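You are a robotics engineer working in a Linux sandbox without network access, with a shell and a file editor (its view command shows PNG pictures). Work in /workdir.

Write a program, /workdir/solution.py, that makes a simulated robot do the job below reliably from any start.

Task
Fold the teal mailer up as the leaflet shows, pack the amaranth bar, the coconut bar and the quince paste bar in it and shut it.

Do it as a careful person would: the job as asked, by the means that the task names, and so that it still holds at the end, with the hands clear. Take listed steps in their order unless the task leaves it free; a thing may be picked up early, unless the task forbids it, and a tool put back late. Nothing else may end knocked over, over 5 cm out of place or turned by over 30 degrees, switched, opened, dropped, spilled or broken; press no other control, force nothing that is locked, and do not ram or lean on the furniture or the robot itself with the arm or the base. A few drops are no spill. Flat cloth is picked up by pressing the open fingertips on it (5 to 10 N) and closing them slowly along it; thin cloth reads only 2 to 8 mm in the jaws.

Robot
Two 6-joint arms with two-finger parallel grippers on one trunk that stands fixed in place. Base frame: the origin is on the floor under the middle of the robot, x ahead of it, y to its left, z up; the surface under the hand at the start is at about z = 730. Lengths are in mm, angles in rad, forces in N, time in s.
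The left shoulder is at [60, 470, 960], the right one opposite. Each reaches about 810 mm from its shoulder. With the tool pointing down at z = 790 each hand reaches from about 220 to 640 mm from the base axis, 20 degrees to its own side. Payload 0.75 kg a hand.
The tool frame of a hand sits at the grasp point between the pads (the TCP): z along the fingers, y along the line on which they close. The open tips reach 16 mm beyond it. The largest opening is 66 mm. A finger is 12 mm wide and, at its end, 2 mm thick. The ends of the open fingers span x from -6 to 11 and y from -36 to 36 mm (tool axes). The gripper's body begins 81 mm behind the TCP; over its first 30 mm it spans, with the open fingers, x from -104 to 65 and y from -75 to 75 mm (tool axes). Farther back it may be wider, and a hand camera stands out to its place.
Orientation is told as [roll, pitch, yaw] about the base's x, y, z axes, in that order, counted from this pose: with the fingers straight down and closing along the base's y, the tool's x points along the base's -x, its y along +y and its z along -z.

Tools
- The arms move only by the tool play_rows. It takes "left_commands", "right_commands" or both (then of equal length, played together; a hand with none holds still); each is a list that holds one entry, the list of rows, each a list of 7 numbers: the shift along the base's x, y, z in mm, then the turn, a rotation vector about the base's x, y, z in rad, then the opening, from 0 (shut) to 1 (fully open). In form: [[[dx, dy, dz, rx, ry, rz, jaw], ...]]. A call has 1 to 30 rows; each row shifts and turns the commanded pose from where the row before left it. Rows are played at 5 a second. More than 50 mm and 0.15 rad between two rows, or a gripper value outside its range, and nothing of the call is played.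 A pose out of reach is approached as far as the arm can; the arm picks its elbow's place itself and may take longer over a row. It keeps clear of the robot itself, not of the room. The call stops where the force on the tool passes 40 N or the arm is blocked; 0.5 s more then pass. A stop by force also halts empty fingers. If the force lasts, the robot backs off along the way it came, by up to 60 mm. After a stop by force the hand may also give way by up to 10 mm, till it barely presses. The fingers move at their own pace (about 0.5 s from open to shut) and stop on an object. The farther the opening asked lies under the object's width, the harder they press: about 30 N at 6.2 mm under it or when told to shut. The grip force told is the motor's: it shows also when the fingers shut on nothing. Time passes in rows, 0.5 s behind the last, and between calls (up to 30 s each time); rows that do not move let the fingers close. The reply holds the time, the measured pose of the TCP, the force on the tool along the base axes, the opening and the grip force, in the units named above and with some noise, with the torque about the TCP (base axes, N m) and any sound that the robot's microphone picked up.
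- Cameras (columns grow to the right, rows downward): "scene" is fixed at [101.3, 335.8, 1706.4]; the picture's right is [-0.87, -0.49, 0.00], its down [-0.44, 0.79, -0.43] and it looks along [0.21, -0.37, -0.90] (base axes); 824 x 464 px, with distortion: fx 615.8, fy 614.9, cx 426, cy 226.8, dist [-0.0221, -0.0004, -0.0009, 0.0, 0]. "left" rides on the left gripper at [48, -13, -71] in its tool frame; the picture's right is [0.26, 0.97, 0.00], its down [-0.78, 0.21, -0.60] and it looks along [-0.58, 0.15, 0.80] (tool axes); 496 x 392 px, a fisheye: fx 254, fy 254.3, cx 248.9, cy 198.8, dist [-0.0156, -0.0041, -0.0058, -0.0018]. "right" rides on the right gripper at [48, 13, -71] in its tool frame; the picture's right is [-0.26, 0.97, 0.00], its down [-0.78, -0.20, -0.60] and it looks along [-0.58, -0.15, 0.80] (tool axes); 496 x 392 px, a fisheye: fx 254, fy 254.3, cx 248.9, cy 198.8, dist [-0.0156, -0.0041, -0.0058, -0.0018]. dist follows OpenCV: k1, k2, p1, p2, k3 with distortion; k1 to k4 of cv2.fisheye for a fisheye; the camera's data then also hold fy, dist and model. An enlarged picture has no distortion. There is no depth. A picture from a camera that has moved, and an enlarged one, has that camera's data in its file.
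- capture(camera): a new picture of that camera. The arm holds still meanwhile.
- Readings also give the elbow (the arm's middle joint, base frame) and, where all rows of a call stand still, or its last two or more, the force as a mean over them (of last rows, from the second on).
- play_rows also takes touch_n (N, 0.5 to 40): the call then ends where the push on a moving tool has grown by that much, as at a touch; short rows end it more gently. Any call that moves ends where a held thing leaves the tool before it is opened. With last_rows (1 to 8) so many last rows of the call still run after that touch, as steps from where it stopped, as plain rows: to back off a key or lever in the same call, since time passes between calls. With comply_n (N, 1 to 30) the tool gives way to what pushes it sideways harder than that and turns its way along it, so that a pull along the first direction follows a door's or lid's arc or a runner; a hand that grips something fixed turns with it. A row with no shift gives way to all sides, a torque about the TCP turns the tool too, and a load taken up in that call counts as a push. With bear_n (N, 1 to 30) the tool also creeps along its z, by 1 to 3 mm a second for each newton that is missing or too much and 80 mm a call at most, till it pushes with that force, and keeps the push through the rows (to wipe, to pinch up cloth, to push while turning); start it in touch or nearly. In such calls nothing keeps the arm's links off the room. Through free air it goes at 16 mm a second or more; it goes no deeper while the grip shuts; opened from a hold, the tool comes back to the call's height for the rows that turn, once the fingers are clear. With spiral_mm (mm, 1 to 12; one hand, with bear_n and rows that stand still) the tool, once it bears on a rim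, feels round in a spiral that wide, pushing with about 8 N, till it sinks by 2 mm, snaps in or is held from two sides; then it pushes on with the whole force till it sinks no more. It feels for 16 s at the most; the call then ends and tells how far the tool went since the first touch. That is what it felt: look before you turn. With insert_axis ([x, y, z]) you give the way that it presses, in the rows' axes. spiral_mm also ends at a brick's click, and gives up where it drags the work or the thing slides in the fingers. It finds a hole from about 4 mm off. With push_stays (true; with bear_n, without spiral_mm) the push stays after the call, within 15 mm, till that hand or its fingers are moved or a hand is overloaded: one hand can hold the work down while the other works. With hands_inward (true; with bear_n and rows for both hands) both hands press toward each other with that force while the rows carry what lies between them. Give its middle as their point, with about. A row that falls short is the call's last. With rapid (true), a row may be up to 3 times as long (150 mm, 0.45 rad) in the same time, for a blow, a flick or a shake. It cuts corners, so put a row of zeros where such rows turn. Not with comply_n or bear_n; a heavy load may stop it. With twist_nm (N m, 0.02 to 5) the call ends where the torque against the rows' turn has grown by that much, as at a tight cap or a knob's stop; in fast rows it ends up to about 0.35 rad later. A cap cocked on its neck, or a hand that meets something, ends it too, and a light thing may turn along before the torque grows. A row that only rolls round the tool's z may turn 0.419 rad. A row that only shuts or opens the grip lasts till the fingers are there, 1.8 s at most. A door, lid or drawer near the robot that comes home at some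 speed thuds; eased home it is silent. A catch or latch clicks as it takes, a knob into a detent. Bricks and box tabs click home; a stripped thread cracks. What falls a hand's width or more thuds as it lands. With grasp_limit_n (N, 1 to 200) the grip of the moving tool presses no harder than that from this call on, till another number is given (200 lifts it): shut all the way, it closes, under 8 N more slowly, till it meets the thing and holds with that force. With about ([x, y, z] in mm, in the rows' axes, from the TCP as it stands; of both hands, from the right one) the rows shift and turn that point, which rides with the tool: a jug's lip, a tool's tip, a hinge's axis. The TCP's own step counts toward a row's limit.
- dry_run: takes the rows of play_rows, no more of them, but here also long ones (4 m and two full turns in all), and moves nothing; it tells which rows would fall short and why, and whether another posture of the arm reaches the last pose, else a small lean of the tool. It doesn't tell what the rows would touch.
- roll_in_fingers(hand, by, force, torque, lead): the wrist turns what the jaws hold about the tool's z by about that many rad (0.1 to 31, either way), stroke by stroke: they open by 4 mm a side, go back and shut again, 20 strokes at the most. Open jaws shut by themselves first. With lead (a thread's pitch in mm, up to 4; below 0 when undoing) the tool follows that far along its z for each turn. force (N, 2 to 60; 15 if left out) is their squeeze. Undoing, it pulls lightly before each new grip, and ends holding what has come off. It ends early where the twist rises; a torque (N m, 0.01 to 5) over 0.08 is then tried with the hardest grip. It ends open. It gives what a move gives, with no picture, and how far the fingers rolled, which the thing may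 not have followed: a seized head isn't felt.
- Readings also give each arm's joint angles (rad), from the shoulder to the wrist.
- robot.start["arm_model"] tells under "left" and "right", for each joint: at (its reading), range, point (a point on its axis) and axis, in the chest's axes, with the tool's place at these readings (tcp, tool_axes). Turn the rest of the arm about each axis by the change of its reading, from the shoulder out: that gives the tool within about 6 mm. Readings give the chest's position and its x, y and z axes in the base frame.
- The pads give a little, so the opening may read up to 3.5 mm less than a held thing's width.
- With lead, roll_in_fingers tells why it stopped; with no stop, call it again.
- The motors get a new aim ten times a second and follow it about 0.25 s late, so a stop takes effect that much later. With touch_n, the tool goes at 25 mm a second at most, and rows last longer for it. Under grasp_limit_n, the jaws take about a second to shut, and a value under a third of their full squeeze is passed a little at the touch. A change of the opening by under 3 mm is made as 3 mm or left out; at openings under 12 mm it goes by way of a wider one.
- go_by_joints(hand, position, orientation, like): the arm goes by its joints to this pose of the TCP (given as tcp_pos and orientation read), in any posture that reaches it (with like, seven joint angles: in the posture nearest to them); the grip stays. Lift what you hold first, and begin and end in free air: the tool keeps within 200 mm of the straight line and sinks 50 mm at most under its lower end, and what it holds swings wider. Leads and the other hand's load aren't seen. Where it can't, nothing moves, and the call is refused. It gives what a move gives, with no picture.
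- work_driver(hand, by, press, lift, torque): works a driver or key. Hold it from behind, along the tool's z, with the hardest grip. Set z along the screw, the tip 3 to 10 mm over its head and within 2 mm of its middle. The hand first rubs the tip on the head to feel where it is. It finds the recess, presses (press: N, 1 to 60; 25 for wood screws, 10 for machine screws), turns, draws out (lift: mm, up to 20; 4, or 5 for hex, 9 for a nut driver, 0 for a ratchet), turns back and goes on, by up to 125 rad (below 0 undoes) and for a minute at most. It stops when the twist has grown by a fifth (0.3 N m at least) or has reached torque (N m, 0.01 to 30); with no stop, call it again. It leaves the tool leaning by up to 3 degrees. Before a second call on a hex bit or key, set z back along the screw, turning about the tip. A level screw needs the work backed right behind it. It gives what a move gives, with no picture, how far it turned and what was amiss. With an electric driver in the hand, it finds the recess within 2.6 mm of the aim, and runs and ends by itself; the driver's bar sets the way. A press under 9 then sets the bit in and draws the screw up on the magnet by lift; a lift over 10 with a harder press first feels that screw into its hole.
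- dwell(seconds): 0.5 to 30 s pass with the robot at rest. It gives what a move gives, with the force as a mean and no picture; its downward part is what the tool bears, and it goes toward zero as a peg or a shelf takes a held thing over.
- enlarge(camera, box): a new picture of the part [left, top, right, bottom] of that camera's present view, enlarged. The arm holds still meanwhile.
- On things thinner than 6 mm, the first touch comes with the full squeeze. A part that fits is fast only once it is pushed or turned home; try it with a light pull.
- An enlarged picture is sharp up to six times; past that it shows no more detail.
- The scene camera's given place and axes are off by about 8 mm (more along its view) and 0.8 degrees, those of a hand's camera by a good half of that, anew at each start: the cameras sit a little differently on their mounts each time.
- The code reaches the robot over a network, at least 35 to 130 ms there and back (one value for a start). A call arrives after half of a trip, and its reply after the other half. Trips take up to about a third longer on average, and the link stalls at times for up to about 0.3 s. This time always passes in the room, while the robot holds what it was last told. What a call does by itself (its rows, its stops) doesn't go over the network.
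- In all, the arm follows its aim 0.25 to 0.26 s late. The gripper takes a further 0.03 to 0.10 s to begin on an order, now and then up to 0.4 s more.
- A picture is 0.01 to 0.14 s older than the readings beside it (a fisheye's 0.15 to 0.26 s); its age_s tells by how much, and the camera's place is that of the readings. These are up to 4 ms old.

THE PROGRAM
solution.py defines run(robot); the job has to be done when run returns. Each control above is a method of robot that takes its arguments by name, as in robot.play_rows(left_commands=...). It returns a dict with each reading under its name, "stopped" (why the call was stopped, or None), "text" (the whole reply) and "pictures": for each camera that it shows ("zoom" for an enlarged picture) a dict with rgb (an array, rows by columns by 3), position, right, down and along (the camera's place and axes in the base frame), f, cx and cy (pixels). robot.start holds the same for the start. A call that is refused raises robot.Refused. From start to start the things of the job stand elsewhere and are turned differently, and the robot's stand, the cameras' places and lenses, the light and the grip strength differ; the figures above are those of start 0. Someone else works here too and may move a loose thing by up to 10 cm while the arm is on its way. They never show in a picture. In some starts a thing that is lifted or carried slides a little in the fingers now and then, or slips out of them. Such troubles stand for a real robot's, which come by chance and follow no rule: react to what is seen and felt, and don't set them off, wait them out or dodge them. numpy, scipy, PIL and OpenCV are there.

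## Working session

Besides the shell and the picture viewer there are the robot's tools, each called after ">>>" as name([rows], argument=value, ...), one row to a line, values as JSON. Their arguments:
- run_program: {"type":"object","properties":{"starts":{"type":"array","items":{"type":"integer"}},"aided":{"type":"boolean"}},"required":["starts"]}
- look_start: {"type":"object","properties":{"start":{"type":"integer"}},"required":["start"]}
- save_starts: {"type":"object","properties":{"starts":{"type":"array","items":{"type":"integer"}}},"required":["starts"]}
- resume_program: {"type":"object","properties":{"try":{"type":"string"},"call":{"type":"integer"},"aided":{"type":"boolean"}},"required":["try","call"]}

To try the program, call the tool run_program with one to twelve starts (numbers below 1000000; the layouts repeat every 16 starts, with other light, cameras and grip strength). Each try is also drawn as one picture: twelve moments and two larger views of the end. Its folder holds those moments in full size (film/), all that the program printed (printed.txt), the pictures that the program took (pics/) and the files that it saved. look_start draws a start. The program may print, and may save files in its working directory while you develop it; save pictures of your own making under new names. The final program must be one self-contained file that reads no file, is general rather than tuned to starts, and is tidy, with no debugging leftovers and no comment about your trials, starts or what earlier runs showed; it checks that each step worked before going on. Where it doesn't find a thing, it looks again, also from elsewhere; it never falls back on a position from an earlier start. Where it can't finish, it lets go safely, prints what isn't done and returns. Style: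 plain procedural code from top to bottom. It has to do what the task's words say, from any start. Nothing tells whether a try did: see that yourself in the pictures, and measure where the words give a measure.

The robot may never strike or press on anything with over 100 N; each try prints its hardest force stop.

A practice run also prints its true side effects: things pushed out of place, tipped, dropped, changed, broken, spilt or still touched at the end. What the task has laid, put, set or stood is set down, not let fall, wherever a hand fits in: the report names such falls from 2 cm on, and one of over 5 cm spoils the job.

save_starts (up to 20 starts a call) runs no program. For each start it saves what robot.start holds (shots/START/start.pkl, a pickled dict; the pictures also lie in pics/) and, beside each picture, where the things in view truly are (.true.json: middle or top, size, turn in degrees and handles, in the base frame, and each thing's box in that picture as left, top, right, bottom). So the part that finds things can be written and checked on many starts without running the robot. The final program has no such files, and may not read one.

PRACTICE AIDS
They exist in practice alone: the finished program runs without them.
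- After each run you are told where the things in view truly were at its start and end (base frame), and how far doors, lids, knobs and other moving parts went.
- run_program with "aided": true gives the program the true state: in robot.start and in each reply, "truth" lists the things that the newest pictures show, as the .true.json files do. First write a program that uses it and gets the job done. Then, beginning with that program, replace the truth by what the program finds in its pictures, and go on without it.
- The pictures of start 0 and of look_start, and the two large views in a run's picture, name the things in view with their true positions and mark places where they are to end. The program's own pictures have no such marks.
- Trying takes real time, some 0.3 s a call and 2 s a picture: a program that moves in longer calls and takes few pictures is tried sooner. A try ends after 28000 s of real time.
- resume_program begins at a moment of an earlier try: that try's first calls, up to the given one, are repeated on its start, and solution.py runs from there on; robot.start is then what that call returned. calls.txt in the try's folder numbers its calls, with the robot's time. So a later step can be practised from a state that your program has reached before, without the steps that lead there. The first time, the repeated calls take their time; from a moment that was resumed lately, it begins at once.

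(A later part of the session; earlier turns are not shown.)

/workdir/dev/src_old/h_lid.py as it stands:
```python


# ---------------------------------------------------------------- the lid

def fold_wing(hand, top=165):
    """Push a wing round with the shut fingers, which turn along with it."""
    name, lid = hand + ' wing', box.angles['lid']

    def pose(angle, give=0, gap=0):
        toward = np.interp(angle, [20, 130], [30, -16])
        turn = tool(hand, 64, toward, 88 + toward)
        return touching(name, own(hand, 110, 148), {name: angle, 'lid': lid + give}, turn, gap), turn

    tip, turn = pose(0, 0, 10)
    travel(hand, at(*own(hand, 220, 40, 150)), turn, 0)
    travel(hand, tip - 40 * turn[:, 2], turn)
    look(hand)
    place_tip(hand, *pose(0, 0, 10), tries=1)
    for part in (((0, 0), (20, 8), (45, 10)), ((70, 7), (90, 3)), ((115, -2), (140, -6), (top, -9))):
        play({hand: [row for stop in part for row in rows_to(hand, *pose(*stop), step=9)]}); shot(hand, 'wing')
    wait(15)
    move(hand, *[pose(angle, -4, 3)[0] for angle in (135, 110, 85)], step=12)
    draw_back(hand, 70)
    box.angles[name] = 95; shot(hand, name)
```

```bash
cd /workdir; cat src/e_drag.py src/f_fold.py
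```

```text
# ---------------------------------------------------------------- moving the mailer on the table

FACING = -np.pi / 2                             # the lid points away from the robot
PLATFORM = 262.                                 # nearer than this the hands meet the robot's platform
# Where the mailer has to lie for the hands to reach it: x, y and yaw.
TUCK_PLACE = np.array([287, -60, FACING])
FRONT_PLACE = np.array([382, -58, FACING])
EAR_PLACE = np.array([368, -52, FACING])
SIDE_PLACES = {LEFT: np.array([372, -64, FACING + .04]), RIGHT: np.array([376, 42, FACING - .05])}
LID_PLACE = np.array([376, 38, FACING])
PACK_PLACE = np.array([375, -42, FACING])
SIDE_SPOTS = [(-178, 30), (178, 30), (-113, 30), (113, 30)]
FLAT_SPOTS = [(-178, 0), (178, 0), (-113, 0), (113, 0), (-100, 80), (100, 80), (0, 236), (0, 160), (-50, -82), (50, -82), (0, 0)]


def in_easy_reach(hand, tip, turn):
    try:
        return joints_for(hand, tip, turn)[1] < SHOULDER_STOP - .05
    except Amiss:
        return False


def pressing_turn(hand, tips):
    """The least outward lean at which the hand reaches all these places; None if there is none."""
    for lean in (18, 24, 30, 36):
        turn = leaning(lean, 100 * SIDE[hand], 180 - 40 * SIDE[hand])
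        if all(tip[0] > PLATFORM + 15 and in_easy_reach(hand, tip, turn) for tip in tips[[0, len(tips) // 2, -1]]):
            return turn
    return None


def drag_plan(centre, angle, spots):
    """For each hand a spot to press, its way and the hand's turn, to slide the mailer to a new place."""
    parts = np.linspace(0, 1, int(max(np.linalg.norm(centre - box.centre) / 9, abs(angle) / .05)) + 2)
    ways = [np.array([box.centre + (centre - box.centre) * part + about_z(angle * part) @ box.turn @ [*spot, 0]
                      for part in parts]) for spot in spots]
    usable = {hand: [(way, turn) for way in ways for turn in [pressing_turn(hand, way)] if turn is not None]
              for hand in SIDE}
    pairs = [(np.linalg.norm(a[0][0] - b[0][0]), {LEFT: a, RIGHT: b}) for a in usable[LEFT] for b in usable[RIGHT]
             if (a[0] - b[0])[:, 1].min() > 110 and np.linalg.norm(a[0][0] - b[0][0]) > 175]
    return max(pairs, key=lambda pair: pair[0])[1] if pairs else None


def drag(plan):
    """Press the fingertips on their spots and lead them along their ways."""
    travel_both({hand: (way[0] + 45 * UP, turn, 0) for hand, (way, turn) in plan.items()})
    play({hand: rows_to(hand, way[0] + 3 * UP, step=12) + rows_to(hand, push=-4 * UP) for hand, (way, _) in plan.items()})
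    rows = {}
    for hand, (way, _) in plan.items():
        arms[hand].offset = arms[hand].offset + (way[0][2] - tip_pose(hand)[0][2]) * UP
        steps = np.diff(way, axis=0)
        pulls = DRAG_PULL * steps / (np.linalg.norm(steps, axis=1)[:, None] + 2 / len(steps))
        rows[hand] = rows_to(hand, way[0], push=-DRAG_PRESS * UP, step=40) + [
            row for tip, pull in zip(way[1:], pulls) for row in rows_to(hand, tip, push=pull - DRAG_PRESS * UP, step=40)]
    play(rows)
    for hand, (way, _) in plan.items(): note('   drag', hand[0], 'way', np.round(way[-1] - way[0])[:2], 'lag', np.round(tip_pose(hand)[0] - way[-1]), 'F', np.round(world.reply[hand + '_ft_force']), 'spot', np.round(in_box(way[0])[:2]))  #D
    play({hand: rows_to(hand, push=np.zeros(3)) + rows_to(hand, way[-1] + 60 * UP, step=20) for hand, (way, _) in plan.items()})
    for hand in SIDE:
        arms[hand].offset = np.zeros(3)


def off_place(place):
    """The shift and the turn that bring the mailer to this place."""
    return np.append(place[:2] - box.centre[:2], 0), (place[2] - heading(box.turn) + np.pi) % (2 * np.pi) - np.pi


def lies_at(place, near, square):
    shift, angle = off_place(place)
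    return np.linalg.norm(shift) < near and abs(angle) < np.radians(square)


def slide_to(place, spots):
    """Unless it lies there, slide the mailer to this place with a fingertip of each hand on it."""
    if lies_at(place, 12, 4):
        return
    for _ in range(8):
        shift, angle = off_place(place)
        for turned, shifted in ((1, 1), (.5, .5), (.33, .33), (.2, .5), (.3, 0), (0, .5), (.15, 0)):
            centre = box.centre + shifted * shift
            plan = drag_plan(centre, turned * angle, spots) if abs(turned * angle) < 1 else None
            if plan:
                break
        else:
            raise Amiss('the mailer lies where the hands can not slide it')
        drag(plan)
        box.centre, box.turn = centre, about_z(turned * angle) @ box.turn
        stand_aside()
        find_again(80, 30)
        tell(f'dragged {turned} {shifted}')  #D
        if lies_at(place, 9, 3):
            return
    raise Amiss('the mailer does not slide to the working place')


# ---------------------------------------------------------------- fingers on panels

def toe(turn, jaw):
    """From between the fingers' ends to the lowest corner of the lower finger."""
    corners = np.array([(x, y * (jaw * OPENING / 2 + .5), 0) for x in (-5, 5) for y in (-1, 1)]) @ turn.T
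    weights = np.exp(2 * (corners[:, 2].min() - corners[:, 2]))
    return weights @ corners / weights.sum()


def hold(hand, spot, turn, force):
    """Press the shut fingertips on a flat part of the mailer."""
    travel(hand, at(*own(hand, *spot)) - 95 * turn[:, 2], turn, 0)
    look(hand)
    point = at(*own(hand, *spot, HALF_CARD))
    place_tip(hand, point - 9 * turn[:, 2], tries=1)
    touch_down(hand, point - toe(turn, 0), force)


def panel_axes(panel, angles):
    """The directions from a panel's crease to its far edge, and out of its inner face."""
    frame = box.turn @ panel_frames({**box.angles, **angles})[panel][0]
    return frame @ np.cross(UP, PANELS[panel].axis), frame[:, 2]


def toe_to_edge(hand, panel, edge, force):
    """Set the lower finger on the table outside an edge and slide it in till it pushes on the edge."""
    arm, out = arms[hand], box.turn @ np.cross(UP, PANELS[panel].axis)
    reach, foot = toe(arm.turn, arm.jaw), np.array([*on_panel(panel, edge)[:2], table_height()])
    place_tip(hand, foot + 8 * out + 8 * UP - reach)
    arm.offset = arm.offset + (foot[2] - reach[2] - touch_down(hand, foot + 8 * out - reach, 2.5)) * UP
    play({hand: rows_to(hand, push=-6 * UP) + rows_to(hand, foot - reach, push=-2.5 * out - 6 * UP, step=4)
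          + rows_to(hand, push=-force * out - 6 * UP)})


def prise(hand, creases, panel, edge, top, force):
    """Push on a flat panel's edge and carry it up; once it has slipped off, it stays a little raised."""
    toe_to_edge(hand, panel, edge, force)
    reach, rows = toe(arms[hand].turn, arms[hand].jaw), []
    for part in np.linspace(0, 1, 7)[1:]:
        angles = {crease: part * top / len(creases) for crease in creases}
        tip, (out, normal) = on_panel(panel, edge, angles) - reach, panel_axes(panel, angles)
        rows += rows_to(hand, tip, push=force * (.2 * part * normal - (1 + .3 * part) * out), step=6)
    play({hand: rows})
    shot(hand, 'prising')  #D
    move(hand, tip + 12 * (out - normal), push=np.zeros(3), step=14)
    shot(hand, 'prised')  #D


def behind(hand, panel, edge, angles, depth):
    """Where the fingertips are when the lower finger reaches `depth` behind a panel's edge."""
    arm, (out, normal) = arms[hand], panel_axes(panel, angles)
    along = out * (arm.turn[:, 2] @ out) + normal * (arm.turn[:, 2] @ normal)
    point = on_panel(panel, edge, angles) + depth * (unit(along) if along @ normal < 0 else -out)
    return np.array([*point[:2], max(point[2], box.centre[2] + 1)]) - toe(arm.turn, arm.jaw)


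def beside(hand, panel, edge, depth, gap):
    """The same for the panel as it is, but `gap` farther out."""
    return behind(hand, panel, edge, {}, depth) + gap * box.turn @ np.cross(UP, PANELS[panel].axis)


def swing(hand, panel, edge, poses, depths, force, step):
    """Lead the lower finger behind a panel's edge through these sets of crease angles."""
    play({hand: [row for angles, depth in zip(poses, np.broadcast_to(depths, len(poses)))
                 for row in rows_to(hand, behind(hand, panel, edge, angles, depth),
                                    push=force * panel_axes(panel, angles)[1], step=step)]})


def touching(panel, point, angles, turn, gap=0, fingers=(-1, 1)):
    """Where a finger's end is, or both shut, when it lies against a panel's outside and ends over this point."""
    edges = np.array([(x, side * y, -up) for up in range(0, 64, 3) for side in fingers
                      for x in (-5 - .339 * up, 5 + .209 * up) for y in (.088 * up, 1 + .408 * up)])
    edges = edges @ turn.T @ box.turn @ panel_frames({**box.angles, **angles})[panel][0] + point
    over = edges[inside(PANELS[panel].outline, edges), 2]
    return on_panel(panel, point - (over.max(initial=0) + HALF_CARD + gap) * UP, angles)


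# ---------------------------------------------------------------- the tuck flap, the front and the back

SPRING_BACK = .62                               # how much of a farther bend stays in a crease


def survey_edge(panel, edge, height, crease, low, high, step=4):
    """Bring the right hand over a panel's edge, on its outside, and measure a crease from there."""
    place_tip(RIGHT, beside(RIGHT, panel, edge, 0, 12) + height * UP, tries=1, step=20)
    return measure(RIGHT, crease, low, high, step)


def crease_flap(name, edge, turn_at, prising, top, seconds, wanted):
    """With the right hand, prise a flap up and bend it over till it stays at the wanted angle."""
    travel(RIGHT, on_panel(name, prising[0]) + 50 * UP - toe(turn_at(0), 1), turn_at(0), 1)
    angle = measure(RIGHT, name, 0, 100)
    for _ in range(8):
        if angle > wanted - 6:
            return
        if angle < 7:
            prise(RIGHT, [name], name, *prising)
            box.angles[name] = 10
            angle = survey_edge(name, edge, 45, name, 0, 40, 2)
            continue
        arms[RIGHT].turn = turn_at(angle)
        if angle < 12:
            toe_to_edge(RIGHT, name, edge, 4)
        else:
            place_tip(RIGHT, beside(RIGHT, name, edge, 12, 8), tries=1)
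        for part in np.array_split(np.linspace(angle + 8, top, 14), 2):
            arms[RIGHT].turn = turn_at(part[0])
            swing(RIGHT, name, edge, [{name: stop} for stop in part], 12, 4, 9)
        shot(RIGHT, 'bent')  #D
        wait(seconds)
        swing(RIGHT, name, edge - 2 * UP, [{name: stop} for stop in np.linspace(top - 10, wanted - 18, 6)], 10, 0, 14)
        lift(RIGHT, 45)
        box.angles[name] = wanted
        angle = measure(RIGHT, name, 0, 100)
        if angle > wanted / 2:
            top = min(top + (wanted - angle) / SPRING_BACK, 175)
    if angle < wanted - 6:
        raise Amiss(f'the {name} flap does not stay up')


def crease_tuck():
    """Crease the tuck flap to just under square: so it will press on the front wall and hold the lid shut."""
    slide_to(TUCK_PLACE, FLAT_SPOTS)
    hold(LEFT, (-14, 133), tool(LEFT, 34, -20, -120), 16)
    turn, edge = tool(RIGHT, 28, 0, 180, (8, 90)), np.array([42, 262.9, -HALF_CARD])
    crease_flap('tuck', edge, lambda angle: turn, (edge - (19, 0, 0), 44, 9), TUCK_TOP, .5, TUCK_WANTED)
    lift(LEFT, 40)


def lift_back():
    """Bend the back wall so far that the lid's end stays off the table: at first by the tuck flap, then by the lid."""
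    slide_to(TUCK_PLACE, SIDE_SPOTS + [(0, 0)])
    hold(LEFT, (25, -4), tool(LEFT, 25, 0, -150), 14)
    turn = tool(RIGHT, 28, 0, 180, (8, 90))
    rim, edge = np.array([38, 262.9, -HALF_CARD]), np.array([30, 211.4, -HALF_CARD])
    travel(RIGHT, on_panel('tuck', rim) + box.turn @ [0, 12, 30] - toe(turn, 1), turn, 1)
    first = measure(RIGHT, 'back', 0, 30, 2)
    if first < 8:
        move(RIGHT, beside(RIGHT, 'tuck', rim, 16, 8), step=14)
        swing(RIGHT, 'tuck', rim, [{'back': angle, 'lid': min(8, angle / 2), 'tuck': box.angles['tuck'] + min(10, angle)}
                                   for angle in (0, 8, 16, 26, 36)], 16, 1.5, 12)
        shot(RIGHT, 'bent')  #D
        swing(RIGHT, 'tuck', rim - 4 * UP, [{'back': angle} for angle in (28, 18, 10)], 10, 0, 20)
        box.angles['back'] = 13
        first = survey_edge('tuck', rim, 30, 'back', 0, 30, 2)
    if first < 5:
        raise Amiss('the lid does not lift off the table')
    move(RIGHT, beside(RIGHT, 'tuck', rim, 16, 10), step=14)
    arms[RIGHT].turn = tool(RIGHT, 25, 0, 180, (18, 90))
    move(RIGHT, beside(RIGHT, 'lid', edge, 18, 14), step=14)
    angles = np.interp(range(9), [0, 4, 8], [first, first + 20, 70])
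    swing(RIGHT, 'lid', edge, [{'back': angle, 'lid': min(10, angle - first)} for angle in angles], 18, 1.5, 14)
    shot(RIGHT, 'bent')  #D
    swing(RIGHT, 'lid', edge, [{'back': angle} for angle in (60, 50, 42)], 18, 0, 25)
    lift(RIGHT, 50)
    box.angles['back'] = 26
    if measure(RIGHT, 'back', 0, 50, 2) < 17:
        raise Amiss('the back wall has not come up')
    lift(LEFT, 70)
    stand_aside()


def raise_front():
    slide_to(FRONT_PLACE, SIDE_SPOTS)
    hold(LEFT, (25, 35), tool(LEFT, 28, 15, -150), 15)
    move(LEFT, push=box.turn @ [0, -FRONT_BRACE, -15])
    edge = np.array([42, -110.1, -HALF_CARD])

    def turn_at(angle):
        return tool(RIGHT, 8, 0, 0, (14 if angle < 70 else 19, -90))

    crease_flap('front', edge, turn_at, (edge - (64, 0, 0), 42, FRONT_FORCE), 138, 30, 85)
    lift(LEFT, 40)


def raise_back():
    slide_to(FRONT_PLACE, SIDE_SPOTS)
    lift(LEFT, 50)
    hold(LEFT, (125, -10), tool(LEFT, 40, 0, 0), 14)
    turn, edge, top = tool(RIGHT, 41, 0, 0, (8, 90)), np.array([15, 211.4, -HALF_CARD]), 146
    travel(RIGHT, at(110, 60, 190), turn, 1)
    travel(RIGHT, beside(RIGHT, 'lid', edge, 18, 8) - 70 * turn[:, 2], turn)
    look(RIGHT)
    for _ in range(3):
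        first, lid = box.angles['back'], box.angles.get('lid', 0)
        place_tip(RIGHT, beside(RIGHT, 'lid', edge, 18, 8), tries=1)
        angles = np.linspace(first, top, int((top - first) / 8))
        swing(RIGHT, 'lid', edge, [{'back': angle, 'lid': lid + min(10, (angle - first) / 3)} for angle in angles],
              np.interp(angles, [25, 70], [16, 26]), 1.5, 14)
        shot(RIGHT, 'bent')  #D
        wait(20)
        wait(20)
        swing(RIGHT, 'lid', edge - 2 * UP, [{'back': angle} for angle in np.linspace(top - 3, 80, 6)], 20, 0, 20)
        lift(RIGHT, 60)
        box.angles.update(back=84, lid=9)
        if measure(RIGHT, 'back', 20, 110, 3) > 72:
            stand_aside(RIGHT)
            lift(LEFT, 90)
            return
        top += 5
    raise Amiss('the back wall does not stay up')
```

```bash
cd /workdir; cat src/g_sides.py src/h_lid.py
```

```text
# ---------------------------------------------------------------- holding the mailer by its front wall

def stand_by(hand):
    travel(hand, at(*own(hand, 200, -35, 160)), tool(hand, 30, 0, 135))


def let_go_front():
    if world.holder:
        hand, world.holder = world.holder, None
        move(hand, push=np.zeros(3))
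        set_jaw(hand, .4)
        draw_back(hand, 110)
        stand_by(hand)


def grip_front(hand):
    """Take the front wall between the fingers, near this hand's end of it."""
    turn, spot = tool(hand, 37, 0, 180, (2, -90)), own(hand, 31, -97.5)
    travel(hand, at(*own(hand, 120, -70, 150)), turn, .5)
    travel(hand, on_panel('front', spot) - 50 * turn[:, 2], turn)
    look(hand)
    place_tip(hand, on_panel('front', spot), tries=1)
    world.holder = hand
    set_jaw(hand, 0, grasp_limit_n=30)
    if not 1 < world.reply[hand + '_width'] < 5:
        raise Amiss('the fingers have missed the front wall')
    box.centre = box.centre + (on_panel('front', spot) - on_panel('front', spot, {'front': 87})) * [1, 1, 0]
    box.angles['front'] = 87


def hold_front(hand, place):
    """Hold the mailer down by its front wall, and first slide it to this place unless it lies there."""
    if world.holder != hand:
        let_go_front()
        grip_front(hand)
    if not lies_at(place, 12, 4):
        shift, angle = off_place(place)
        grip, turn = tip_pose(hand, arms[hand].joints)[0] - box.centre, about_z(angle)
        move(hand, push=np.zeros(3))
        move(hand, box.centre + shift + turn @ grip, turn=turn @ arms[hand].turn, step=8)
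        box.centre, box.turn = box.centre + shift, turn @ box.turn
    if not arms[hand].push.any():
        move(hand, push=-12 * UP)


# ---------------------------------------------------------------- the ears

def fold_ear(hand, end):
    """Push an ear round with the shut fingers, far enough for it to stay square."""
    name, top = f'{hand} {end} ear', 155
    hold_front(OTHER[hand], EAR_PLACE)
    turn = tool(hand, 45, -27, -54) if end == 'back' else tool(hand, 43, -10, -50)

    def place(angle, gap=0):
        height = 51.5 + np.interp(angle, [30, 110], [12, 34])
        return touching(name, own(hand, 118, height if end == 'back' else -height), {name: angle}, turn, gap)

    travel(hand, place(0, 8) - 70 * turn[:, 2], turn, 0)
    look(hand)
    place_tip(hand, place(0, 8), tries=1)
    move(hand, *map(place, np.linspace(0, top, 8)), step=9)
    shot(hand, 'bent')  #D
    wait(15)
    move(hand, *[place(angle, 3) for angle in (130, 105, 80)], step=12)
    draw_back(hand, 70)
    box.angles[name] = 90
    if end == 'back':
        measure(hand, 'back', 60, 95, 3)
    if measure(hand, name, 0, 90, 6) < 65:
        raise Amiss(f'the {name} does not stay folded')


def straighten_back(hand):
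    """Bring the back wall upright again by a push on the lid."""
    hold_front(OTHER[hand], EAR_PLACE)
    turn = tool(hand, 48, 0, 0, (4, 90))

    def against(angle, gap=0):
        return touching('lid', own(hand, 38, 195), {'back': angle}, turn, gap)

    travel(hand, at(*own(hand, 170, 70, 190)), turn, 0)
    travel(hand, against(60, 6) - 45 * turn[:, 2], turn)
    place_tip(hand, against(60, 6), tries=1)
    move(hand, *map(against, (70, 80, 91)), step=9)
    move(hand, against(78, 3), step=12)
    draw_back(hand, 60)
    box.angles['back'] = 85
    measure(hand, 'back', 60, 100, 3)
    travel(hand, at(*own(hand, 190, 30, 190)), turn)


# ---------------------------------------------------------------- the side walls

def rolled(hand, outer, roll):
    return {hand + ' outer': outer, hand + ' top': .35 * roll, hand + ' inner': .65 * roll}


def latched(hand):
    return {hand + ' outer': 90, hand + ' top': 81, hand + ' inner': 98}


def raise_side(hand):
    """Prise the side's free edge off the table, get behind it and crease the side wall."""
    hold_front(OTHER[hand], SIDE_PLACES[hand])
    inner, edge = hand + ' inner', own(hand, 205.6, -27, -HALF_CARD)
    for force in (11, 13, 15, 15, None):
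        travel(hand, at(*own(hand, 205, -27, 70)), tool(hand, 10, 0, 90), .6)
        measure(hand, inner, 0, 40)
        if in_box(on_panel(inner, edge))[2] > 7:
            break
        if not force:
            raise Amiss(f'the {hand} side does not lift off the table')
        prise(hand, [hand + ' top', inner], inner, edge, 56, force)
        box.angles[inner] = 12
    arms[hand].turn = tool(hand, 19, 0, 85, (3, -90))
    move(hand, beside(hand, inner, edge, 15, 14) + 25 * UP, beside(hand, inner, edge, 15, 14), step=14)
    poses = [(0, 12), (11, 23), (22, 32), (34, 32), (45, 32), (60, 32), (75, 34), (90, 35), (90, 43)]
    swing(hand, inner, edge, [rolled(hand, *pose) for pose in poses], 15, 1.5, 12)
    shot(hand, 'up')  #D
    wait(3)
    swing(hand, inner, edge - 3 * UP, [rolled(hand, *pose) for pose in ((88, 35), (70, 33), (45, 30))], 12, 0, 16)
    lift(hand, 40)
    box.angles.update(rolled(hand, 50, 30))
    look(hand, [rolled(hand, outer, roll) for outer in range(0, 71, 5) for roll in (5, 20, 35)])
    if box.angles[hand + ' outer'] < 25:
        raise Amiss(f'the {hand} side has not come up')


def leading(hand, outer, roll, gap=0):
    """The pose in which the inner finger's end lies on the side's inner wall, folded so far."""
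    turn = tool(hand, 20, 0, 90, (np.interp(outer, [50, 86], [2, 10]), -90))
    end = touching(hand + ' inner', own(hand, 172, -18), rolled(hand, outer, roll), turn, gap, (SIDE[hand],))
    return end - SIDE[hand] * turn[:, 1] * 14, turn, 28 / OPENING


def astride_wall(hand, x, z, width, lean):
    """The pose with the inner finger's end at this place and the outer finger outside the side wall."""
    turn = tool(hand, lean, 0, 90, (10, -90))
    return at(*own(hand, x, -18, z)) - SIDE[hand] * turn[:, 1] * width / 2, turn, width / OPENING


def wall_stands(hand):
    """Look at a side from over it: whether its wall stands upright."""
    tip, turn, jaw = leading(hand, 35, 25, 12)
    travel(hand, tip + box.turn @ own(hand, 22, 0, 60), turn, jaw)
    look(hand, [latched(hand)] + [rolled(hand, outer, roll) for outer in range(36, 61, 8) for roll in (20, 60, 90, 120)])
    return box.angles[hand + ' outer'] > 80


def roll_in(hand):
    """Stand the side wall up, roll its inner wall down over the ears and pinch the two together."""
    place_tip(hand, *leading(hand, 35, 25, 12), tries=1)
    play({hand: [row for pose in ((50, 30), (70, 35), (86, 42)) for row in rows_to(hand, *leading(hand, *pose), step=9)]},
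         grasp_limit_n=14)
    shot(hand, 'landed')  #D
    for angle in np.radians((40, 68, 96)):      # on an arc round the wall's top, so that the upper crease bends first
        cos, sin = np.cos(angle), np.sin(angle)
        play({hand: rows_to(hand, *astride_wall(hand, 83 - 24 * sin, 59 + 24 * cos, 34, 20),
                            push=-7 * box.turn @ own(hand, cos, 0, sin), step=4)})
        shot(hand, 'plunge')  #D
    for *pose, push in ((65, 45, 28, 14, 8), (69, 38, 21, 6, 7), (63, 30, 26, 3, 4), (56, 13, 30, 0, 2)):
        play({hand: rows_to(hand, *astride_wall(hand, *pose), push=-push * UP, step=4)})
        shot(hand, 'plunge')  #D
    try:
        play({hand: rows_to(hand, at(*own(hand, 77, -22, 16)), jaw=.2, push=np.zeros(3), step=2) + rows_to(hand) * 2},
             grasp_limit_n=30)
    except Amiss:                               # snapping in, the inner wall leaves the fingers, which ends the call
        resync(hand)
        resync(OTHER[hand])
        move(OTHER[hand], push=-12 * UP)
    shot(hand, 'snapped')  #D
    move(hand, at(*own(hand, 80, -20, 18)), step=3)


def roll_side(hand):
    """Roll a side in and draw its inner wall down till the tab clicks into the floor."""
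    hold_front(OTHER[hand], SIDE_PLACES[hand])
    clicks = world.clicks
    if not wall_stands(hand):
        roll_in(hand)
        for grip, outward, down in ((14, 0, 22), (14, 8, 27), (20, 10, 27)):
            if world.clicks == clicks:
                set_jaw(hand, 0, grasp_limit_n=grip)
                move(hand, push=box.turn @ own(hand, outward, 0, -down))
                wait(1)
                shot(hand, 'pinch', [hand + ' top'])  #D
        move(hand, push=np.zeros(3))
        set_jaw(hand, .4)
        box.angles.update(latched(hand) if world.clicks > clicks else rolled(hand, 50, 110))
        anchor(hand)
        move(hand, at(*own(hand, 80, -32, 75)), at(*own(hand, 110, -40, 120)), step=14)
        if not wall_stands(hand):
            raise Amiss(f'the {hand} wall has sprung open')
    if world.clicks == clicks:
        press_wall(hand, 20)
        shot(hand, 'pressed', [hand + ' top'])  #D
        move(hand, push=np.zeros(3))
        draw_back(hand, 80)
    box.angles.update({**latched(hand), hand + ' front ear': 90, hand + ' back ear': 90, 'front': 88, 'back': 88})
    box.locked.update(name for name in box.angles if name.startswith(hand))
    stand_by(hand)


def lean_lid():
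    """Push the lid back a little by the tuck flap's edge: its wing overhangs the way of the side wall."""
    hold_front(RIGHT, SIDE_PLACES[LEFT])
    turn = tool(LEFT, 25, 0, 30)

    def against(lid, gap=0):
        return on_panel('tuck', (-38, 265 + gap, 0), {'lid': lid}) + 14 * turn[:, 2]

    travel(LEFT, at(-150, -35, 160), turn, 0)
    first = measure(LEFT, 'lid', -20, 20, 2)
    if first > -1:
        place_tip(LEFT, against(first, 14), tries=1)
        move(LEFT, *map(against, np.linspace(first, -25, 4)), step=9)
        shot(LEFT, 'bent')  #D
        move(LEFT, against(0, 10), at(-150, -35, 160), step=14)
        box.angles['lid'] = -4
        if measure(LEFT, 'lid', -20, 20, 2) > 3:
            raise Amiss('the lid does not stay back')


def press_wall(hand, force):
    """Press the shut fingertips on the top of this hand's side wall."""
    turn = tool(hand, 40, 0, -90)
    travel(hand, at(*own(hand, 175, -20, 130)), turn, 0)
    travel(hand, at(*own(hand, 125, 10, 110)), turn)
    look(hand)
    place_tip(hand, at(*own(hand, 81, 10, 68)))
    touch_down(hand, at(*own(hand, 80, 10, 61)), force)


# ---------------------------------------------------------------- the lid

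def fold_wing(hand):
    """Push a wing round with the shut fingers, which turn along with it."""
    hold_front(OTHER[hand], LID_PLACE)
    name = hand + ' wing'

    def pose(angle, give=0, gap=0):
        toward = np.interp(angle, [20, 130], [30, -16])
        turn = tool(hand, 64, toward, 88 + toward)
        return touching(name, own(hand, 110, 148), {name: angle, 'lid': box.angles['lid'] + give}, turn, gap), turn

    tip, turn = pose(0, 0, 10)
    travel(hand, at(*own(hand, 220, 40, 150)), turn, 0)
    travel(hand, tip - 40 * turn[:, 2], turn)
    measure(hand, 'lid', -18, 18, 3)
    place_tip(hand, *pose(0, 0, 10), tries=1)
    stops = ((0, 0), (20, 8), (45, 10), (70, 7), (90, 3), (115, -2), (140, -6), (158, -8))
    play({hand: [row for stop in stops for row in rows_to(hand, *pose(*stop), step=9)]})
    shot(hand, 'bent')  #D
    wait(15)
    move(hand, *[pose(angle, -4, 3)[0] for angle in (135, 110, 85)], step=12)
    draw_back(hand, 70)
    box.angles[name] = 95
    if measure(hand, name, 0, 100, 5) < 85:
        raise Amiss(f'the {name} does not stay folded')
    stand_by(hand)


def open_lid():
    """Bend the lid back by a wing's edge, so that a hand fits into the box."""
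    hold_front(RIGHT, LID_PLACE)
    turn = tool(LEFT, 64, 0, 88)

    def against(lid, gap=0):
        return on_panel('left wing', own(LEFT, 131 + gap, 168), {'lid': lid}) + 20 * turn[:, 2]

    travel(LEFT, against(box.angles['lid'], 12) - 90 * turn[:, 2], turn, 0)
    first = measure(LEFT, 'lid', -50, 20, 3)
    place_tip(LEFT, against(first, 12), tries=1)
    move(LEFT, *map(against, np.linspace(first, LID_BACK, 9)), step=9)
    shot(LEFT, 'bent')  #D
    wait(5)
    move(LEFT, *[against(lid, 5) for lid in np.linspace(LID_BACK, -30, 4)], step=12)
    draw_back(LEFT, 90)
    box.angles['lid'] = -45
    if measure(LEFT, 'lid', -70, 20, 3) > -36:
        raise Amiss('the lid does not stay open')
    stand_by(LEFT)
    hold_front(RIGHT, PACK_PLACE)
    let_go_front()
    stand_aside(RIGHT)


def shut_lid():
    """Tip the lid forward, then lead it down between the open fingers, which bend the tuck flap in behind the front wall."""
    if not lies_at(PACK_PLACE, 16, 6):
        hold_front(RIGHT, PACK_PLACE)
        let_go_front()
    press_wall(LEFT, 10)
    turn = tool(RIGHT, 64, 15, -75)

    def against(lid, gap=0):
        return touching('lid', (48, 185, 0), {'lid': lid}, turn, gap)

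    def astride(lid, tuck, wider=0):
        angles = {'lid': lid, 'tuck': tuck}
        back, front = (on_panel(name, (10, y, -HALF_CARD), angles) for name, y in (('lid', 176), ('tuck', 235)))
        span = (back - front) @ box.turn
        width = np.linalg.norm(span) + wider
        return (back - unit(back - front) * width / 2,
                tool(RIGHT, np.interp(lid, [30, 70], [28, 6]), 0, 0, (np.degrees(np.arctan2(span[2], span[1])), -90)),
                min(width / OPENING, 1))

    if box.angles['lid'] < 15:
        first = box.angles['lid'] - 10
        travel(RIGHT, against(first, 8) - 110 * turn[:, 2], turn, 0)
        look(RIGHT)
        place_tip(RIGHT, against(first, 8), tries=1)
        move(RIGHT, *map(against, np.linspace(first, 58, 8)), step=10)
        shot(RIGHT, 'tipped')  #D
        move(RIGHT, *[against(lid, 4) for lid in (40, 20)], step=12)
        draw_back(RIGHT, 80)
        box.angles['lid'] = 24
        measure(RIGHT, 'lid', -10, 45, 3)
    tip, turn, jaw = astride(box.angles['lid'], box.angles['tuck'], 8)
    travel(RIGHT, at(130, 10, 200), turn, jaw)
    travel(RIGHT, tip - 50 * turn[:, 2], turn)
    look(RIGHT)
    place_tip(RIGHT, *astride(box.angles['lid'], box.angles['tuck'], 8), tries=1)
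    for stop in ((32, 88), (40, 104), (50, TUCK_IN), (58, TUCK_IN), (66, TUCK_IN), (70, 108, 10), (78, 100, 18), (90, 90, 14)):
        play({RIGHT: rows_to(RIGHT, *astride(*stop), step=5)})
        shot(RIGHT, f'lid {stop}')  #D
    move(RIGHT, push=-8 * UP)
    shot(RIGHT, 'down')  #D
    checkpoint('shut')  #D
    wait(30)
    move(RIGHT, push=np.zeros(3))
    lift(RIGHT, 28, 6)
    draw_back(RIGHT, 70)
    box.angles.update(lid=90, tuck=90)
    if measure(RIGHT, 'lid', 30, 94, 3) < 83:
        raise Amiss('the lid does not stay shut')
    move(LEFT, push=np.zeros(3))
    draw_back(LEFT, 90)
    stand_aside()
```

```bash
cd /workdir; cat src/i_bars.py src/j_pack.py src/k_main.py
```

```text
# ---------------------------------------------------------------- finding the bars

BAR_HEIGHT = 16.
OUTLOOKS = [(440, 130, 0, 90), (440, 220, 0, 90), (520, 150, 25, 130), (320, 170, 0, 130), (450, 30, 22, 120), (300, 40, 0, 150)]
BARS = {'amaranth bar': SimpleNamespace(size=np.array([90., 36]), hues=(.55, 9), end_hue=.9),
        'coconut bar': SimpleNamespace(size=np.array([90., 32]), hues=(-9, -.15), end_hue=-.45),
        'quince paste bar': SimpleNamespace(size=np.array([80., 36]), hues=(-.2, 9), end_hue=.35)}


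def level_of(name):
    """How many bars lie under this one."""
    return 1 + level_of(world.set_on[name]) if name in world.set_on else 0


def footprint(size, yaw):
    """A rectangle's share of each cell, on a small grid round its middle."""
    cells = (np.stack(np.indices((41, 41)), -1) - 20) * GRID_STEP @ about_z(yaw)[:2, :2]
    return np.clip((np.divide(size, 2) - np.abs(cells)) / GRID_STEP + .5, 0, 1).prod(2).astype(np.float32)


def frame(outer, inner, yaw):
    """Weights that take the mean over a rectangle without its middle."""
    weights = footprint(outer, yaw) - footprint(inner, yaw)
    return weights / weights.sum()


def summed(image, pattern):
    return cv2.filter2D(image.astype(np.float32), -1, pattern, borderType=cv2.BORDER_CONSTANT)


def fit_bar(picture, camera, colour, size, start):
    """Refine a bar's x, y, yaw and height over the table; gives them and the share of its outline that fits."""
    rim = np.array([(u, v, 0, 0, np.sign(v), 0) for v in (-.5, .5) for u in np.linspace(-.42, .42, 10)]
                   + [(u, v, 0, np.sign(u), 0, 0) for u in (-.5, .5) for v in np.linspace(-.35, .35, 6)]) * [*size, 1, 1, 1, 1]

    def outline(x):
        points, out = rim[:, :3] @ about_z(x[2]).T + [x[0], x[1], table_height() + x[3]], rim[:, 3:] @ about_z(x[2]).T
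        points[:, 2] += BAR_HEIGHT * (((camera[0] - points) * out).sum(1) < 0)
        pixels = project(picture, points, camera)
        tangent = project(picture, points + np.cross(UP, out), camera) - pixels
        return pixels, np.column_stack([-tangent[:, 1], tangent[:, 0]]) / np.linalg.norm(tangent, axis=1)[:, None]

    def misses(x):
        return ((outline(x)[0] - targets) * outward).sum(1)[found] / scale

    distance = np.linalg.norm([*start[:2], table_height() + start[3]] - camera[0])
    scale, pose = picture['f'] / distance, start
    for reach in (10, 5, 2.5):
        pixels, outward = outline(pose)
        ways = find_edges(colour, pixels, outward, np.full(len(rim), max(reach * scale, 2.5)))
        targets = pixels + outward * np.nan_to_num(ways)[:, None]
        found = ~np.isnan(ways) & (sample(picture['free'], (targets + 2 * outward)[None])[0] > distance)
        pose = least_squares(lambda x: np.r_[misses(x), (x - start) / [20, 20, .2, 3]], pose,
                             loss='cauchy', x_scale=[1, 1, .02, 2]).x
    return pose, (np.abs(misses(pose)) < .8 + 1 / scale).sum() / len(rim)


def laid_out(image, picture, camera, height):
    return from_above(np.where(picture['free'] < 9999, np.nan, image).astype(np.float32), picture, camera, height)


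def bare_table(picture, camera):
    """Per cell: 1 where the picture shows the bare table or the mailer, 0 where something else, nan where nothing."""
    channels = np.array(picture['channels'])
    bright = np.log(channels.mean(0) + 30)
    even = cv2.morphologyEx(bright, cv2.MORPH_GRADIENT, np.ones((3, 3))) < .13
    grey = np.ptp(channels, axis=0) < .14 * (channels.max(0) + 25)
    return laid_out((even & grey) | (picture['teal'][1] > .2), picture, camera, table_height())


def bar_in(picture, camera, name, expected):
    """A bar's x, y, yaw and height in a picture, and a mark for them: about 1.3 for a clear view, 0 if it is not seen.

    It is sought on the `expected` number of bars, and on none."""
    (_, green, blue), bar = picture['channels'], BARS[name]
    hue = (green - blue) / picture['warm'][0].clip(1)
    colour = [image * ((hue > bar.hues[0]) & (hue < bar.hues[1])) for image in picture['warm']]
    cluttered = np.nan_to_num(1 - bare_table(picture, camera), nan=.4)
    yaws, found = np.radians(np.arange(0, 180, 10)), [(None, 0)]
    for level in {expected, 0}:
        amount, share, yellow = (np.nan_to_num(laid_out(image, picture, camera, table_height() + (level + .7) * BAR_HEIGHT))
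                                 for image in (*colour, hue * colour[0]))
        scores = [summed(share.clip(0, .4), frame((86, 35), (62, 19), yaw) - frame((112, 57), (96, 43), yaw))
                  - .2 * summed(cluttered, frame((135, 85), (115, 65), yaw)) for yaw in yaws]
        best = np.max(scores, 0) * (np.linalg.norm(GRID - camera[0][:2], axis=2) < 380)
        for cell in map(tuple, np.argwhere((best > .08) & (best == cv2.dilate(best, np.ones((13, 13), np.uint8))))):
            yaw = yaws[np.argmax([score[cell] for score in scores])]
            ends, label = frame((80, 22), (56, 22), yaw), frame((36, 12), (0, 0), yaw)
            end_hue = summed(yellow, ends)[cell] / max(summed(amount, ends)[cell], 1)
            if (bar is min(BARS.values(), key=lambda bar: abs(bar.end_hue - end_hue))
                    and summed(share, label)[cell] < .8 * summed(share, ends)[cell]):
                pose, fitting = fit_bar(picture, camera, colour, bar.size, np.array([*GRID[cell], yaw, level * BAR_HEIGHT]))
                if abs(pose[3] - level * BAR_HEIGHT) < 20:
                    found.append((pose, fitting + best[cell] - .1 * (level != expected)))
    pose, mark = max(found, key=lambda pair: pair[1])
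    return pose, mark * (mark > .8)


def find_bars():
    """Look over the table till all bars that lie open are seen; gives their poses and the cells of bare table."""
    names, found, maps = [name for name in BARS if name not in [*world.packed, *world.set_on.values()]], {}, []
    for x, y, lean, side in OUTLOOKS:
        travel(LEFT, np.array([x, y, 990. - lean]), leaning(lean, side, side), 1)
        picture, camera = hand_view(LEFT)
        maps.append(bare_table(picture, camera))
        for name in names:
            pose, mark = bar_in(picture, camera, name, level_of(name))
            if mark > found.get(name, (0, 0))[1]:
                found[name] = pose[:3], mark
        if len(maps) > 1 and all(found.get(name, (0, 0))[1] > 1 for name in names):
            break
    for name in names:
        if name not in found:
            raise Amiss(f'the {name} is not to be seen')
    return {name: pose for name, (pose, _) in found.items()}, table_top(maps)


def table_top(maps):
    """The largest bare patch in these maps, with what lies on it."""
    bare = np.nansum(maps, 0) > .6 * np.isfinite(maps).sum(0)
    bare = cv2.morphologyEx(bare.astype(np.uint8), cv2.MORPH_OPEN, np.ones((7, 7), np.uint8))
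    labels = cv2.connectedComponents(cv2.morphologyEx(bare, cv2.MORPH_CLOSE, np.ones((3, 3), np.uint8)))[1]
    return labels == np.bincount(labels[labels > 0], minlength=1).argmax()


# ---------------------------------------------------------------- moving the bars

OPEN_BOX = {'front': 86, 'back': 90, 'lid': -42, 'tuck': 85, 'left wing': 95, 'right wing': 95,
            **latched(LEFT), **latched(RIGHT), **{name: 90 for name in PANELS if 'ear' in name}}
OPEN_BOX_POINTS = edge_points(OPEN_BOX)[0][::5] @ about_z(FACING).T + [*PACK_PLACE[:2], TABLE]
LEVEL_LEANS = (22, 32, 40)                      # how far the hand may lean to set a bar on the floor, on one bar, on two
HAND_ROOM = [((-32, -62, -90), (32, 62, 0)), ((-36, -92, -200), (36, 92, -62)), ((-128, -45, -200), (78, 45, -60))]
CARRY_HEIGHT = 76.                              # of the fingertips, for a bar to pass over the box's wall
GRIP_HEIGHT = 2.5                               # of the fingertips' lowest corner over a bar's underside


def cells_under(polygons):
    cells = np.zeros(GRID.shape[:2], np.uint8)
    for polygon in polygons:
        cv2.fillPoly(cells, [np.round((polygon - GRID[0, 0])[:, ::-1] / GRID_STEP).astype(np.int32)], 1)
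    return cells > 0


def rectangle(pose, size):
    return pose[:2] + np.array([(-.5, -.5), (.5, -.5), (.5, .5), (-.5, .5)]) * size @ about_z(pose[2])[:2, :2].T


def work_zone():
    """The cells that the blank will cover on its way, and the fingers beside its left edge."""
    stations = [(*box.centre[:2], FACING - off_place(TUCK_PLACE)[1]), TUCK_PLACE, FRONT_PLACE, EAR_PLACE]
    poses = np.vstack([np.linspace(start, end, 16) for start, end in zip(stations, stations[1:])])
    return cells_under([pose[:2] + panel.outline @ about_z(pose[2])[:2, :2].T for pose in poses for panel in PANELS.values()]
                       + [rectangle(SIDE_PLACES[LEFT] + (-35, 222, 0), (40, 40))])


def bar_turn(pose, lean, side_lean=0):
    """The hand across a bar, leant along it and beside it towards the shoulder."""
    home = np.degrees(np.arctan2(*(shoulder(LEFT)[:2] - pose[:2])[::-1]))
    along, across = (home + (np.degrees(pose[2]) + turn - home + 90) % 180 - 90 for turn in (0, 90))
    return tilt(side_lean, across) @ leaning(lean, along, along)


def grip_point(place, turn, level):
    """Where the fingertips are when they hold a bar whose middle is over this place."""
    foot = np.array([*place[:2], table_height() + level * BAR_HEIGHT + GRIP_HEIGHT])
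    return foot + turn[:, 2] * [4, 4, 0] - toe(turn, .55) * UP


def can_take(pose, turn, obstacles, level=0):
    tip = grip_point(pose, turn, level)
    near = (obstacles - tip) @ turn + TIP
    return (in_easy_reach(LEFT, tip, turn) and in_easy_reach(LEFT, tip - 90 * turn[:, 2], turn)
            and not any(((near > low) & (near < high)).all(1).any() for low, high in HAND_ROOM))


def packing_lean(pose):
    """The least lean at which a bar can be taken beside the open box and set down in it."""
    return next((lean for lean in range(14, 41, 2) if can_take(pose, bar_turn(pose, lean), OPEN_BOX_POINTS)), 99)


def free_places(name, bars, table, zone, limit):
    """Goals outside the zone from which a bar can be packed with no more than this lean, the snuggest first."""
    size, places = BARS[name].size, []
    barred = (zone | ~(table | cells_under([rectangle(bars[name], size + 24)])) | (GRID[..., 0] < PLATFORM)
              | cells_under([rectangle(bars[other], BARS[other].size + (8, 30)) for other in bars if other != name]))
    for yaw in np.radians(np.arange(0, 180, 15)):
        snug, free = summed(barred, footprint(size + 50, yaw)), summed(barred, footprint(size + 26, yaw)) < 1
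        places += [(snug[cell], *GRID[cell], yaw) for cell in zip(*np.nonzero(free))
                   if np.linalg.norm(GRID[cell] - shoulder(LEFT)[:2]) < 670]
    for _, *pose in sorted(places, reverse=True)[:600]:
        if packing_lean(np.array(pose)) <= limit:
            yield np.array(pose), None


def carrying_turns(name, pose, goal, level):
    """The least leant turns with which the hand can take a bar and set it down at the goal, or None."""
    obstacles = edge_points(box.angles)[0][::5] @ box.turn.T + box.centre
    spin = about_z(heading(bar_turn(goal, 0)) - heading(bar_turn(pose, 0)))
    for side_lean in (0, 5, 10):
        for lean in range(0, 41, 8):
            turn = bar_turn(pose, lean, side_lean)
            if can_take(pose, turn, obstacles, level_of(name)) and can_take(goal, spin @ turn, obstacles, level):
                return turn, spin @ turn
    return None


def sight_bar(name, pose, turn):
    """Look at a bar from where the hand will come down on it; gives its exact pose."""
    travel(LEFT, grip_point(pose, turn, level_of(name)) - 90 * turn[:, 2], turn, 1)
    arms[LEFT].offset = np.zeros(3)
    seen, mark = bar_in(*hand_view(LEFT), name, level_of(name))
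    saw_bar(name, seen, mark)  #D
    if not mark or np.linalg.norm(seen[:2] - pose[:2]) > 25 or abs(np.sin(seen[2] - pose[2])) > .3:
        raise Amiss(f'the {name} is no longer where it was seen')
    if level_of(name) and seen[3] < BAR_HEIGHT / 2:
        del world.set_on[name]
    arms[LEFT].offset = np.clip(level_of(name) * BAR_HEIGHT - seen[3], -5, 5) * UP
    return np.array([*seen[:2], pose[2] + np.arctan(np.tan(seen[2] - pose[2]))])


def take_bar(name, pose, turn):
    seen, width = sight_bar(name, pose, turn), BARS[name].size[1]
    turn = about_z(seen[2] - pose[2]) @ turn
    tip = grip_point(seen, turn, level_of(name))
    place_tip(LEFT, tip - 30 * turn[:, 2], turn, (width + 20) / OPENING, tries=1)
    place_tip(LEFT, tip)
    world.carried, world.taken_at = name, (tip, turn)
    for _ in range(3):
        set_jaw(LEFT, (width - SQUEEZE) / OPENING, grasp_limit_n=BAR_GRIP)
        if world.reply['left_width'] < width:
            break
    bar_shot(name, 'gripped')  #D
    check_load()


def holds_bar():
    return world.reply['left_gripper_force'] > 1.2


def check_load():
    if not holds_bar():
        raise Amiss(f'the {world.carried} is not in the fingers')


def let_go_bar():
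    set_jaw(LEFT, (BARS[world.carried].size[1] + 8) / OPENING)
    world.carried = None


def set_down(tip):
    """Lower the carried bar till it stands, open the fingers a little and leave."""
    place_tip(LEFT, tip + 7 * UP, tries=1, step=10)
    check_load()
    touch_down(LEFT, tip + UP, .5)
    bar_shot(world.carried, 'down')  #D
    name = world.carried  #D
    let_go_bar()
    draw_back(LEFT, 90, 12)
    bar_shot(name, 'left')  #D


def move_bar(name, bars, goals):
    """Carry a bar to the first goal that can be reached: a pose, and the bar that lies there or None."""
    for goal, under in goals:
        level = level_of(under) + 1 if under else 0
        turns = carrying_turns(name, bars[name], goal, level)
        if turns:
            break
    else:
        raise Amiss(f'there is no handy place for the {name}')
    if under:
        goal = sight_bar(under, goal, turns[1])
    take_bar(name, bars[name], turns[0])
    tip, height = grip_point(goal, turns[1], level), 16 + BAR_HEIGHT * (1 + max(map(level_of, BARS)))
    lift(LEFT, height, 12)
    move(LEFT, tip + (height - level * BAR_HEIGHT) * UP, turn=turns[1], step=16)
    set_down(tip)
    world.set_on.pop(name, None)
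    if under:
        world.set_on[name] = under


def stands_out(name, under):
    """Whether a bar's ends can be told by their colour from a bar under it."""
    return not BARS[name].hues[0] < BARS[under].end_hue < BARS[name].hues[1]


def clear_work_zone():
    """Set the bars that are in the blank's way aside: on the table where there is room, else on another bar."""
    zone = work_zone()
    for _ in range(2 * len(BARS)):
        bars, table = find_bars()
        in_way = [name for name in bars if (zone & cells_under([rectangle(bars[name], BARS[name].size + 10)])).any()]
        if not in_way:
            return stand_aside(LEFT)
        name = max(in_way, key=lambda name: bars[name][0])
        move_bar(name, bars, chain(free_places(name, bars, table, zone, LEVEL_LEANS[0]),
                                   [(bars[other], other) for other in bars if other not in in_way and stands_out(name, other)],
                                   free_places(name, bars, table, zone, LEVEL_LEANS[-1])))
    raise Amiss('bars are still in the way')


def take_next_bar(limit):
    """Take the bar that lies handiest; if it needs more lean than this, first bring it nearer."""
    for _ in range(3):
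        bars, table = find_bars()
        name = min(bars, key=lambda name: packing_lean(bars[name]))
        lean = packing_lean(bars[name])
        if lean <= limit:
            take_bar(name, bars[name], bar_turn(bars[name], lean))
            return lean
        zone = cells_under([rectangle(np.append(box.centre[:2], 0), (420, 260))])
        move_bar(name, bars, free_places(name, bars, table, zone, LEVEL_LEANS[0]))
    raise Amiss('no bar lies handy')


def look_into_box():
    """Measure the open box from over it; a bar that is newly seen in it counts as packed."""
    travel(LEFT, at(-30, -22, 105), tool(LEFT, 18, 0, 0), 1)
    picture = look(LEFT)
    for name in [name for name in BARS if name not in world.packed]:
        pose, mark = bar_in(picture, hand_camera(LEFT), name, len(world.packed))
        saw_bar(name, pose, mark)  #D
        if mark and (np.abs(in_box(np.append(pose[:2], 0))[:2]) < (50, 40)).all():
            world.packed.append(name)


def pack_bar(level):
    """Set one more bar in the middle of the box, on the `level` bars that are there."""
    beside_box = at(-150, -22, 120), tool(LEFT, 18, 0, 0), 1
    travel(LEFT, *beside_box)
    look_into_box()
    offset = arms[LEFT].offset
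    travel(LEFT, *beside_box)
    if len(world.packed) > level:
        return
    turn = tool(LEFT, take_next_bar(LEVEL_LEANS[level]), 0, 0)
    name, arms[LEFT].offset = world.carried, offset
    anchor(LEFT)
    move(LEFT, np.array([*(tip_pose(LEFT)[0] - 40 * arms[LEFT].turn[:, 2])[:2], table_height() + CARRY_HEIGHT]), step=14)
    move(LEFT, at(-150, -22, CARRY_HEIGHT), at(-20, -18, CARRY_HEIGHT), turn=turn, step=16)
    tip = grip_point(at(0, -2, 0), turn, level) + 2 * HALF_CARD * UP
    place_tip(LEFT, tip - (box.centre[2] + 66 - tip[2]) * turn[:, 2] / -turn[2, 2] * [.4, .4, 1], tries=1)
    set_down(tip)
    world.set_on.pop(name, None)
    look_into_box()
    if name not in world.packed:
        note('NOT SEEN IN BOX')  #D
        world.packed.append(name)
    travel(LEFT, *beside_box)


# ---------------------------------------------------------------- the job

STEPS = [('find the mailer', survey),
         ('make room on the table', clear_work_zone),
         ('crease the tuck flap', crease_tuck),
         ('lift the lid off the table', lift_back),
         ('raise the front', raise_front),
         ('raise the back', raise_back),
         ('fold the right back ear', fold_ear, RIGHT, 'back'),
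         ('fold the right front ear', fold_ear, RIGHT, 'front'),
         ('fold the left back ear', fold_ear, LEFT, 'back'),
         ('fold the left front ear', fold_ear, LEFT, 'front'),
         ('set the back upright', straighten_back, LEFT),
         ('raise the left side', raise_side, LEFT),
         ('roll the left side over', roll_side, LEFT),
         ('lean the lid clear of the right side', lean_lid),
         ('raise the right side', raise_side, RIGHT),
         ('roll the right side over', roll_side, RIGHT),
         ('fold the right wing', fold_wing, RIGHT),
         ('fold the left wing', fold_wing, LEFT),
         ('open the lid wide', open_lid),
         ('pack the first bar', pack_bar, 0),
         ('pack the second bar', pack_bar, 1),
         ('pack the third bar', pack_bar, 2),
         ('shut the lid', shut_lid)]


def clear_hands():
    """Let go of everything, a bar where it was taken, and bring both hands out of the way."""
    for hand in SIDE:
        resync(hand)
    if world.carried and holds_bar():
        tip, turn = world.taken_at
        move(LEFT, np.array([*tip_pose(LEFT)[0][:2], table_height() + CARRY_HEIGHT]))
        move(LEFT, np.array([*tip[:2], table_height() + CARRY_HEIGHT]), turn=turn, step=16)
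        set_down(tip)
    elif world.carried:
        let_go_bar()
    if world.holder:
        set_jaw(world.holder, .4)
        world.holder = None
    for hand in SIDE:
        if tip_pose(hand)[0][2] < table_height() + 150:
            draw_back(hand, 100)
        if np.linalg.norm(in_box(tip_pose(hand)[0])[:2]) < 200 and box.angles.get('back', 0) > 45:
            stand_by(hand)
    stand_aside()


def attempt(goal, step, *details):
    """Do a step; if something is amiss, clear the hands, find the mailer anew and try again."""
    for _ in range(4):
        try:
            step(*details)
            return True
        except (Amiss, world.robot.Refused) as trouble:
            print(f'{goal}: {trouble}')
            amiss(goal, trouble)  #D
            clear_hands()
            find_again(130, 30, doubts())
    return False


def run(robot):
    begin(robot)
    done = 0
    try:
        while done < len(STEPS) and attempt(*STEPS[done]):
            done += 1
    except (Amiss, robot.Refused) as trouble:
        print(trouble)
    if done < len(STEPS):
        print('Not done:', '; '.join(goal for goal, *_ in STEPS[done:]))
```

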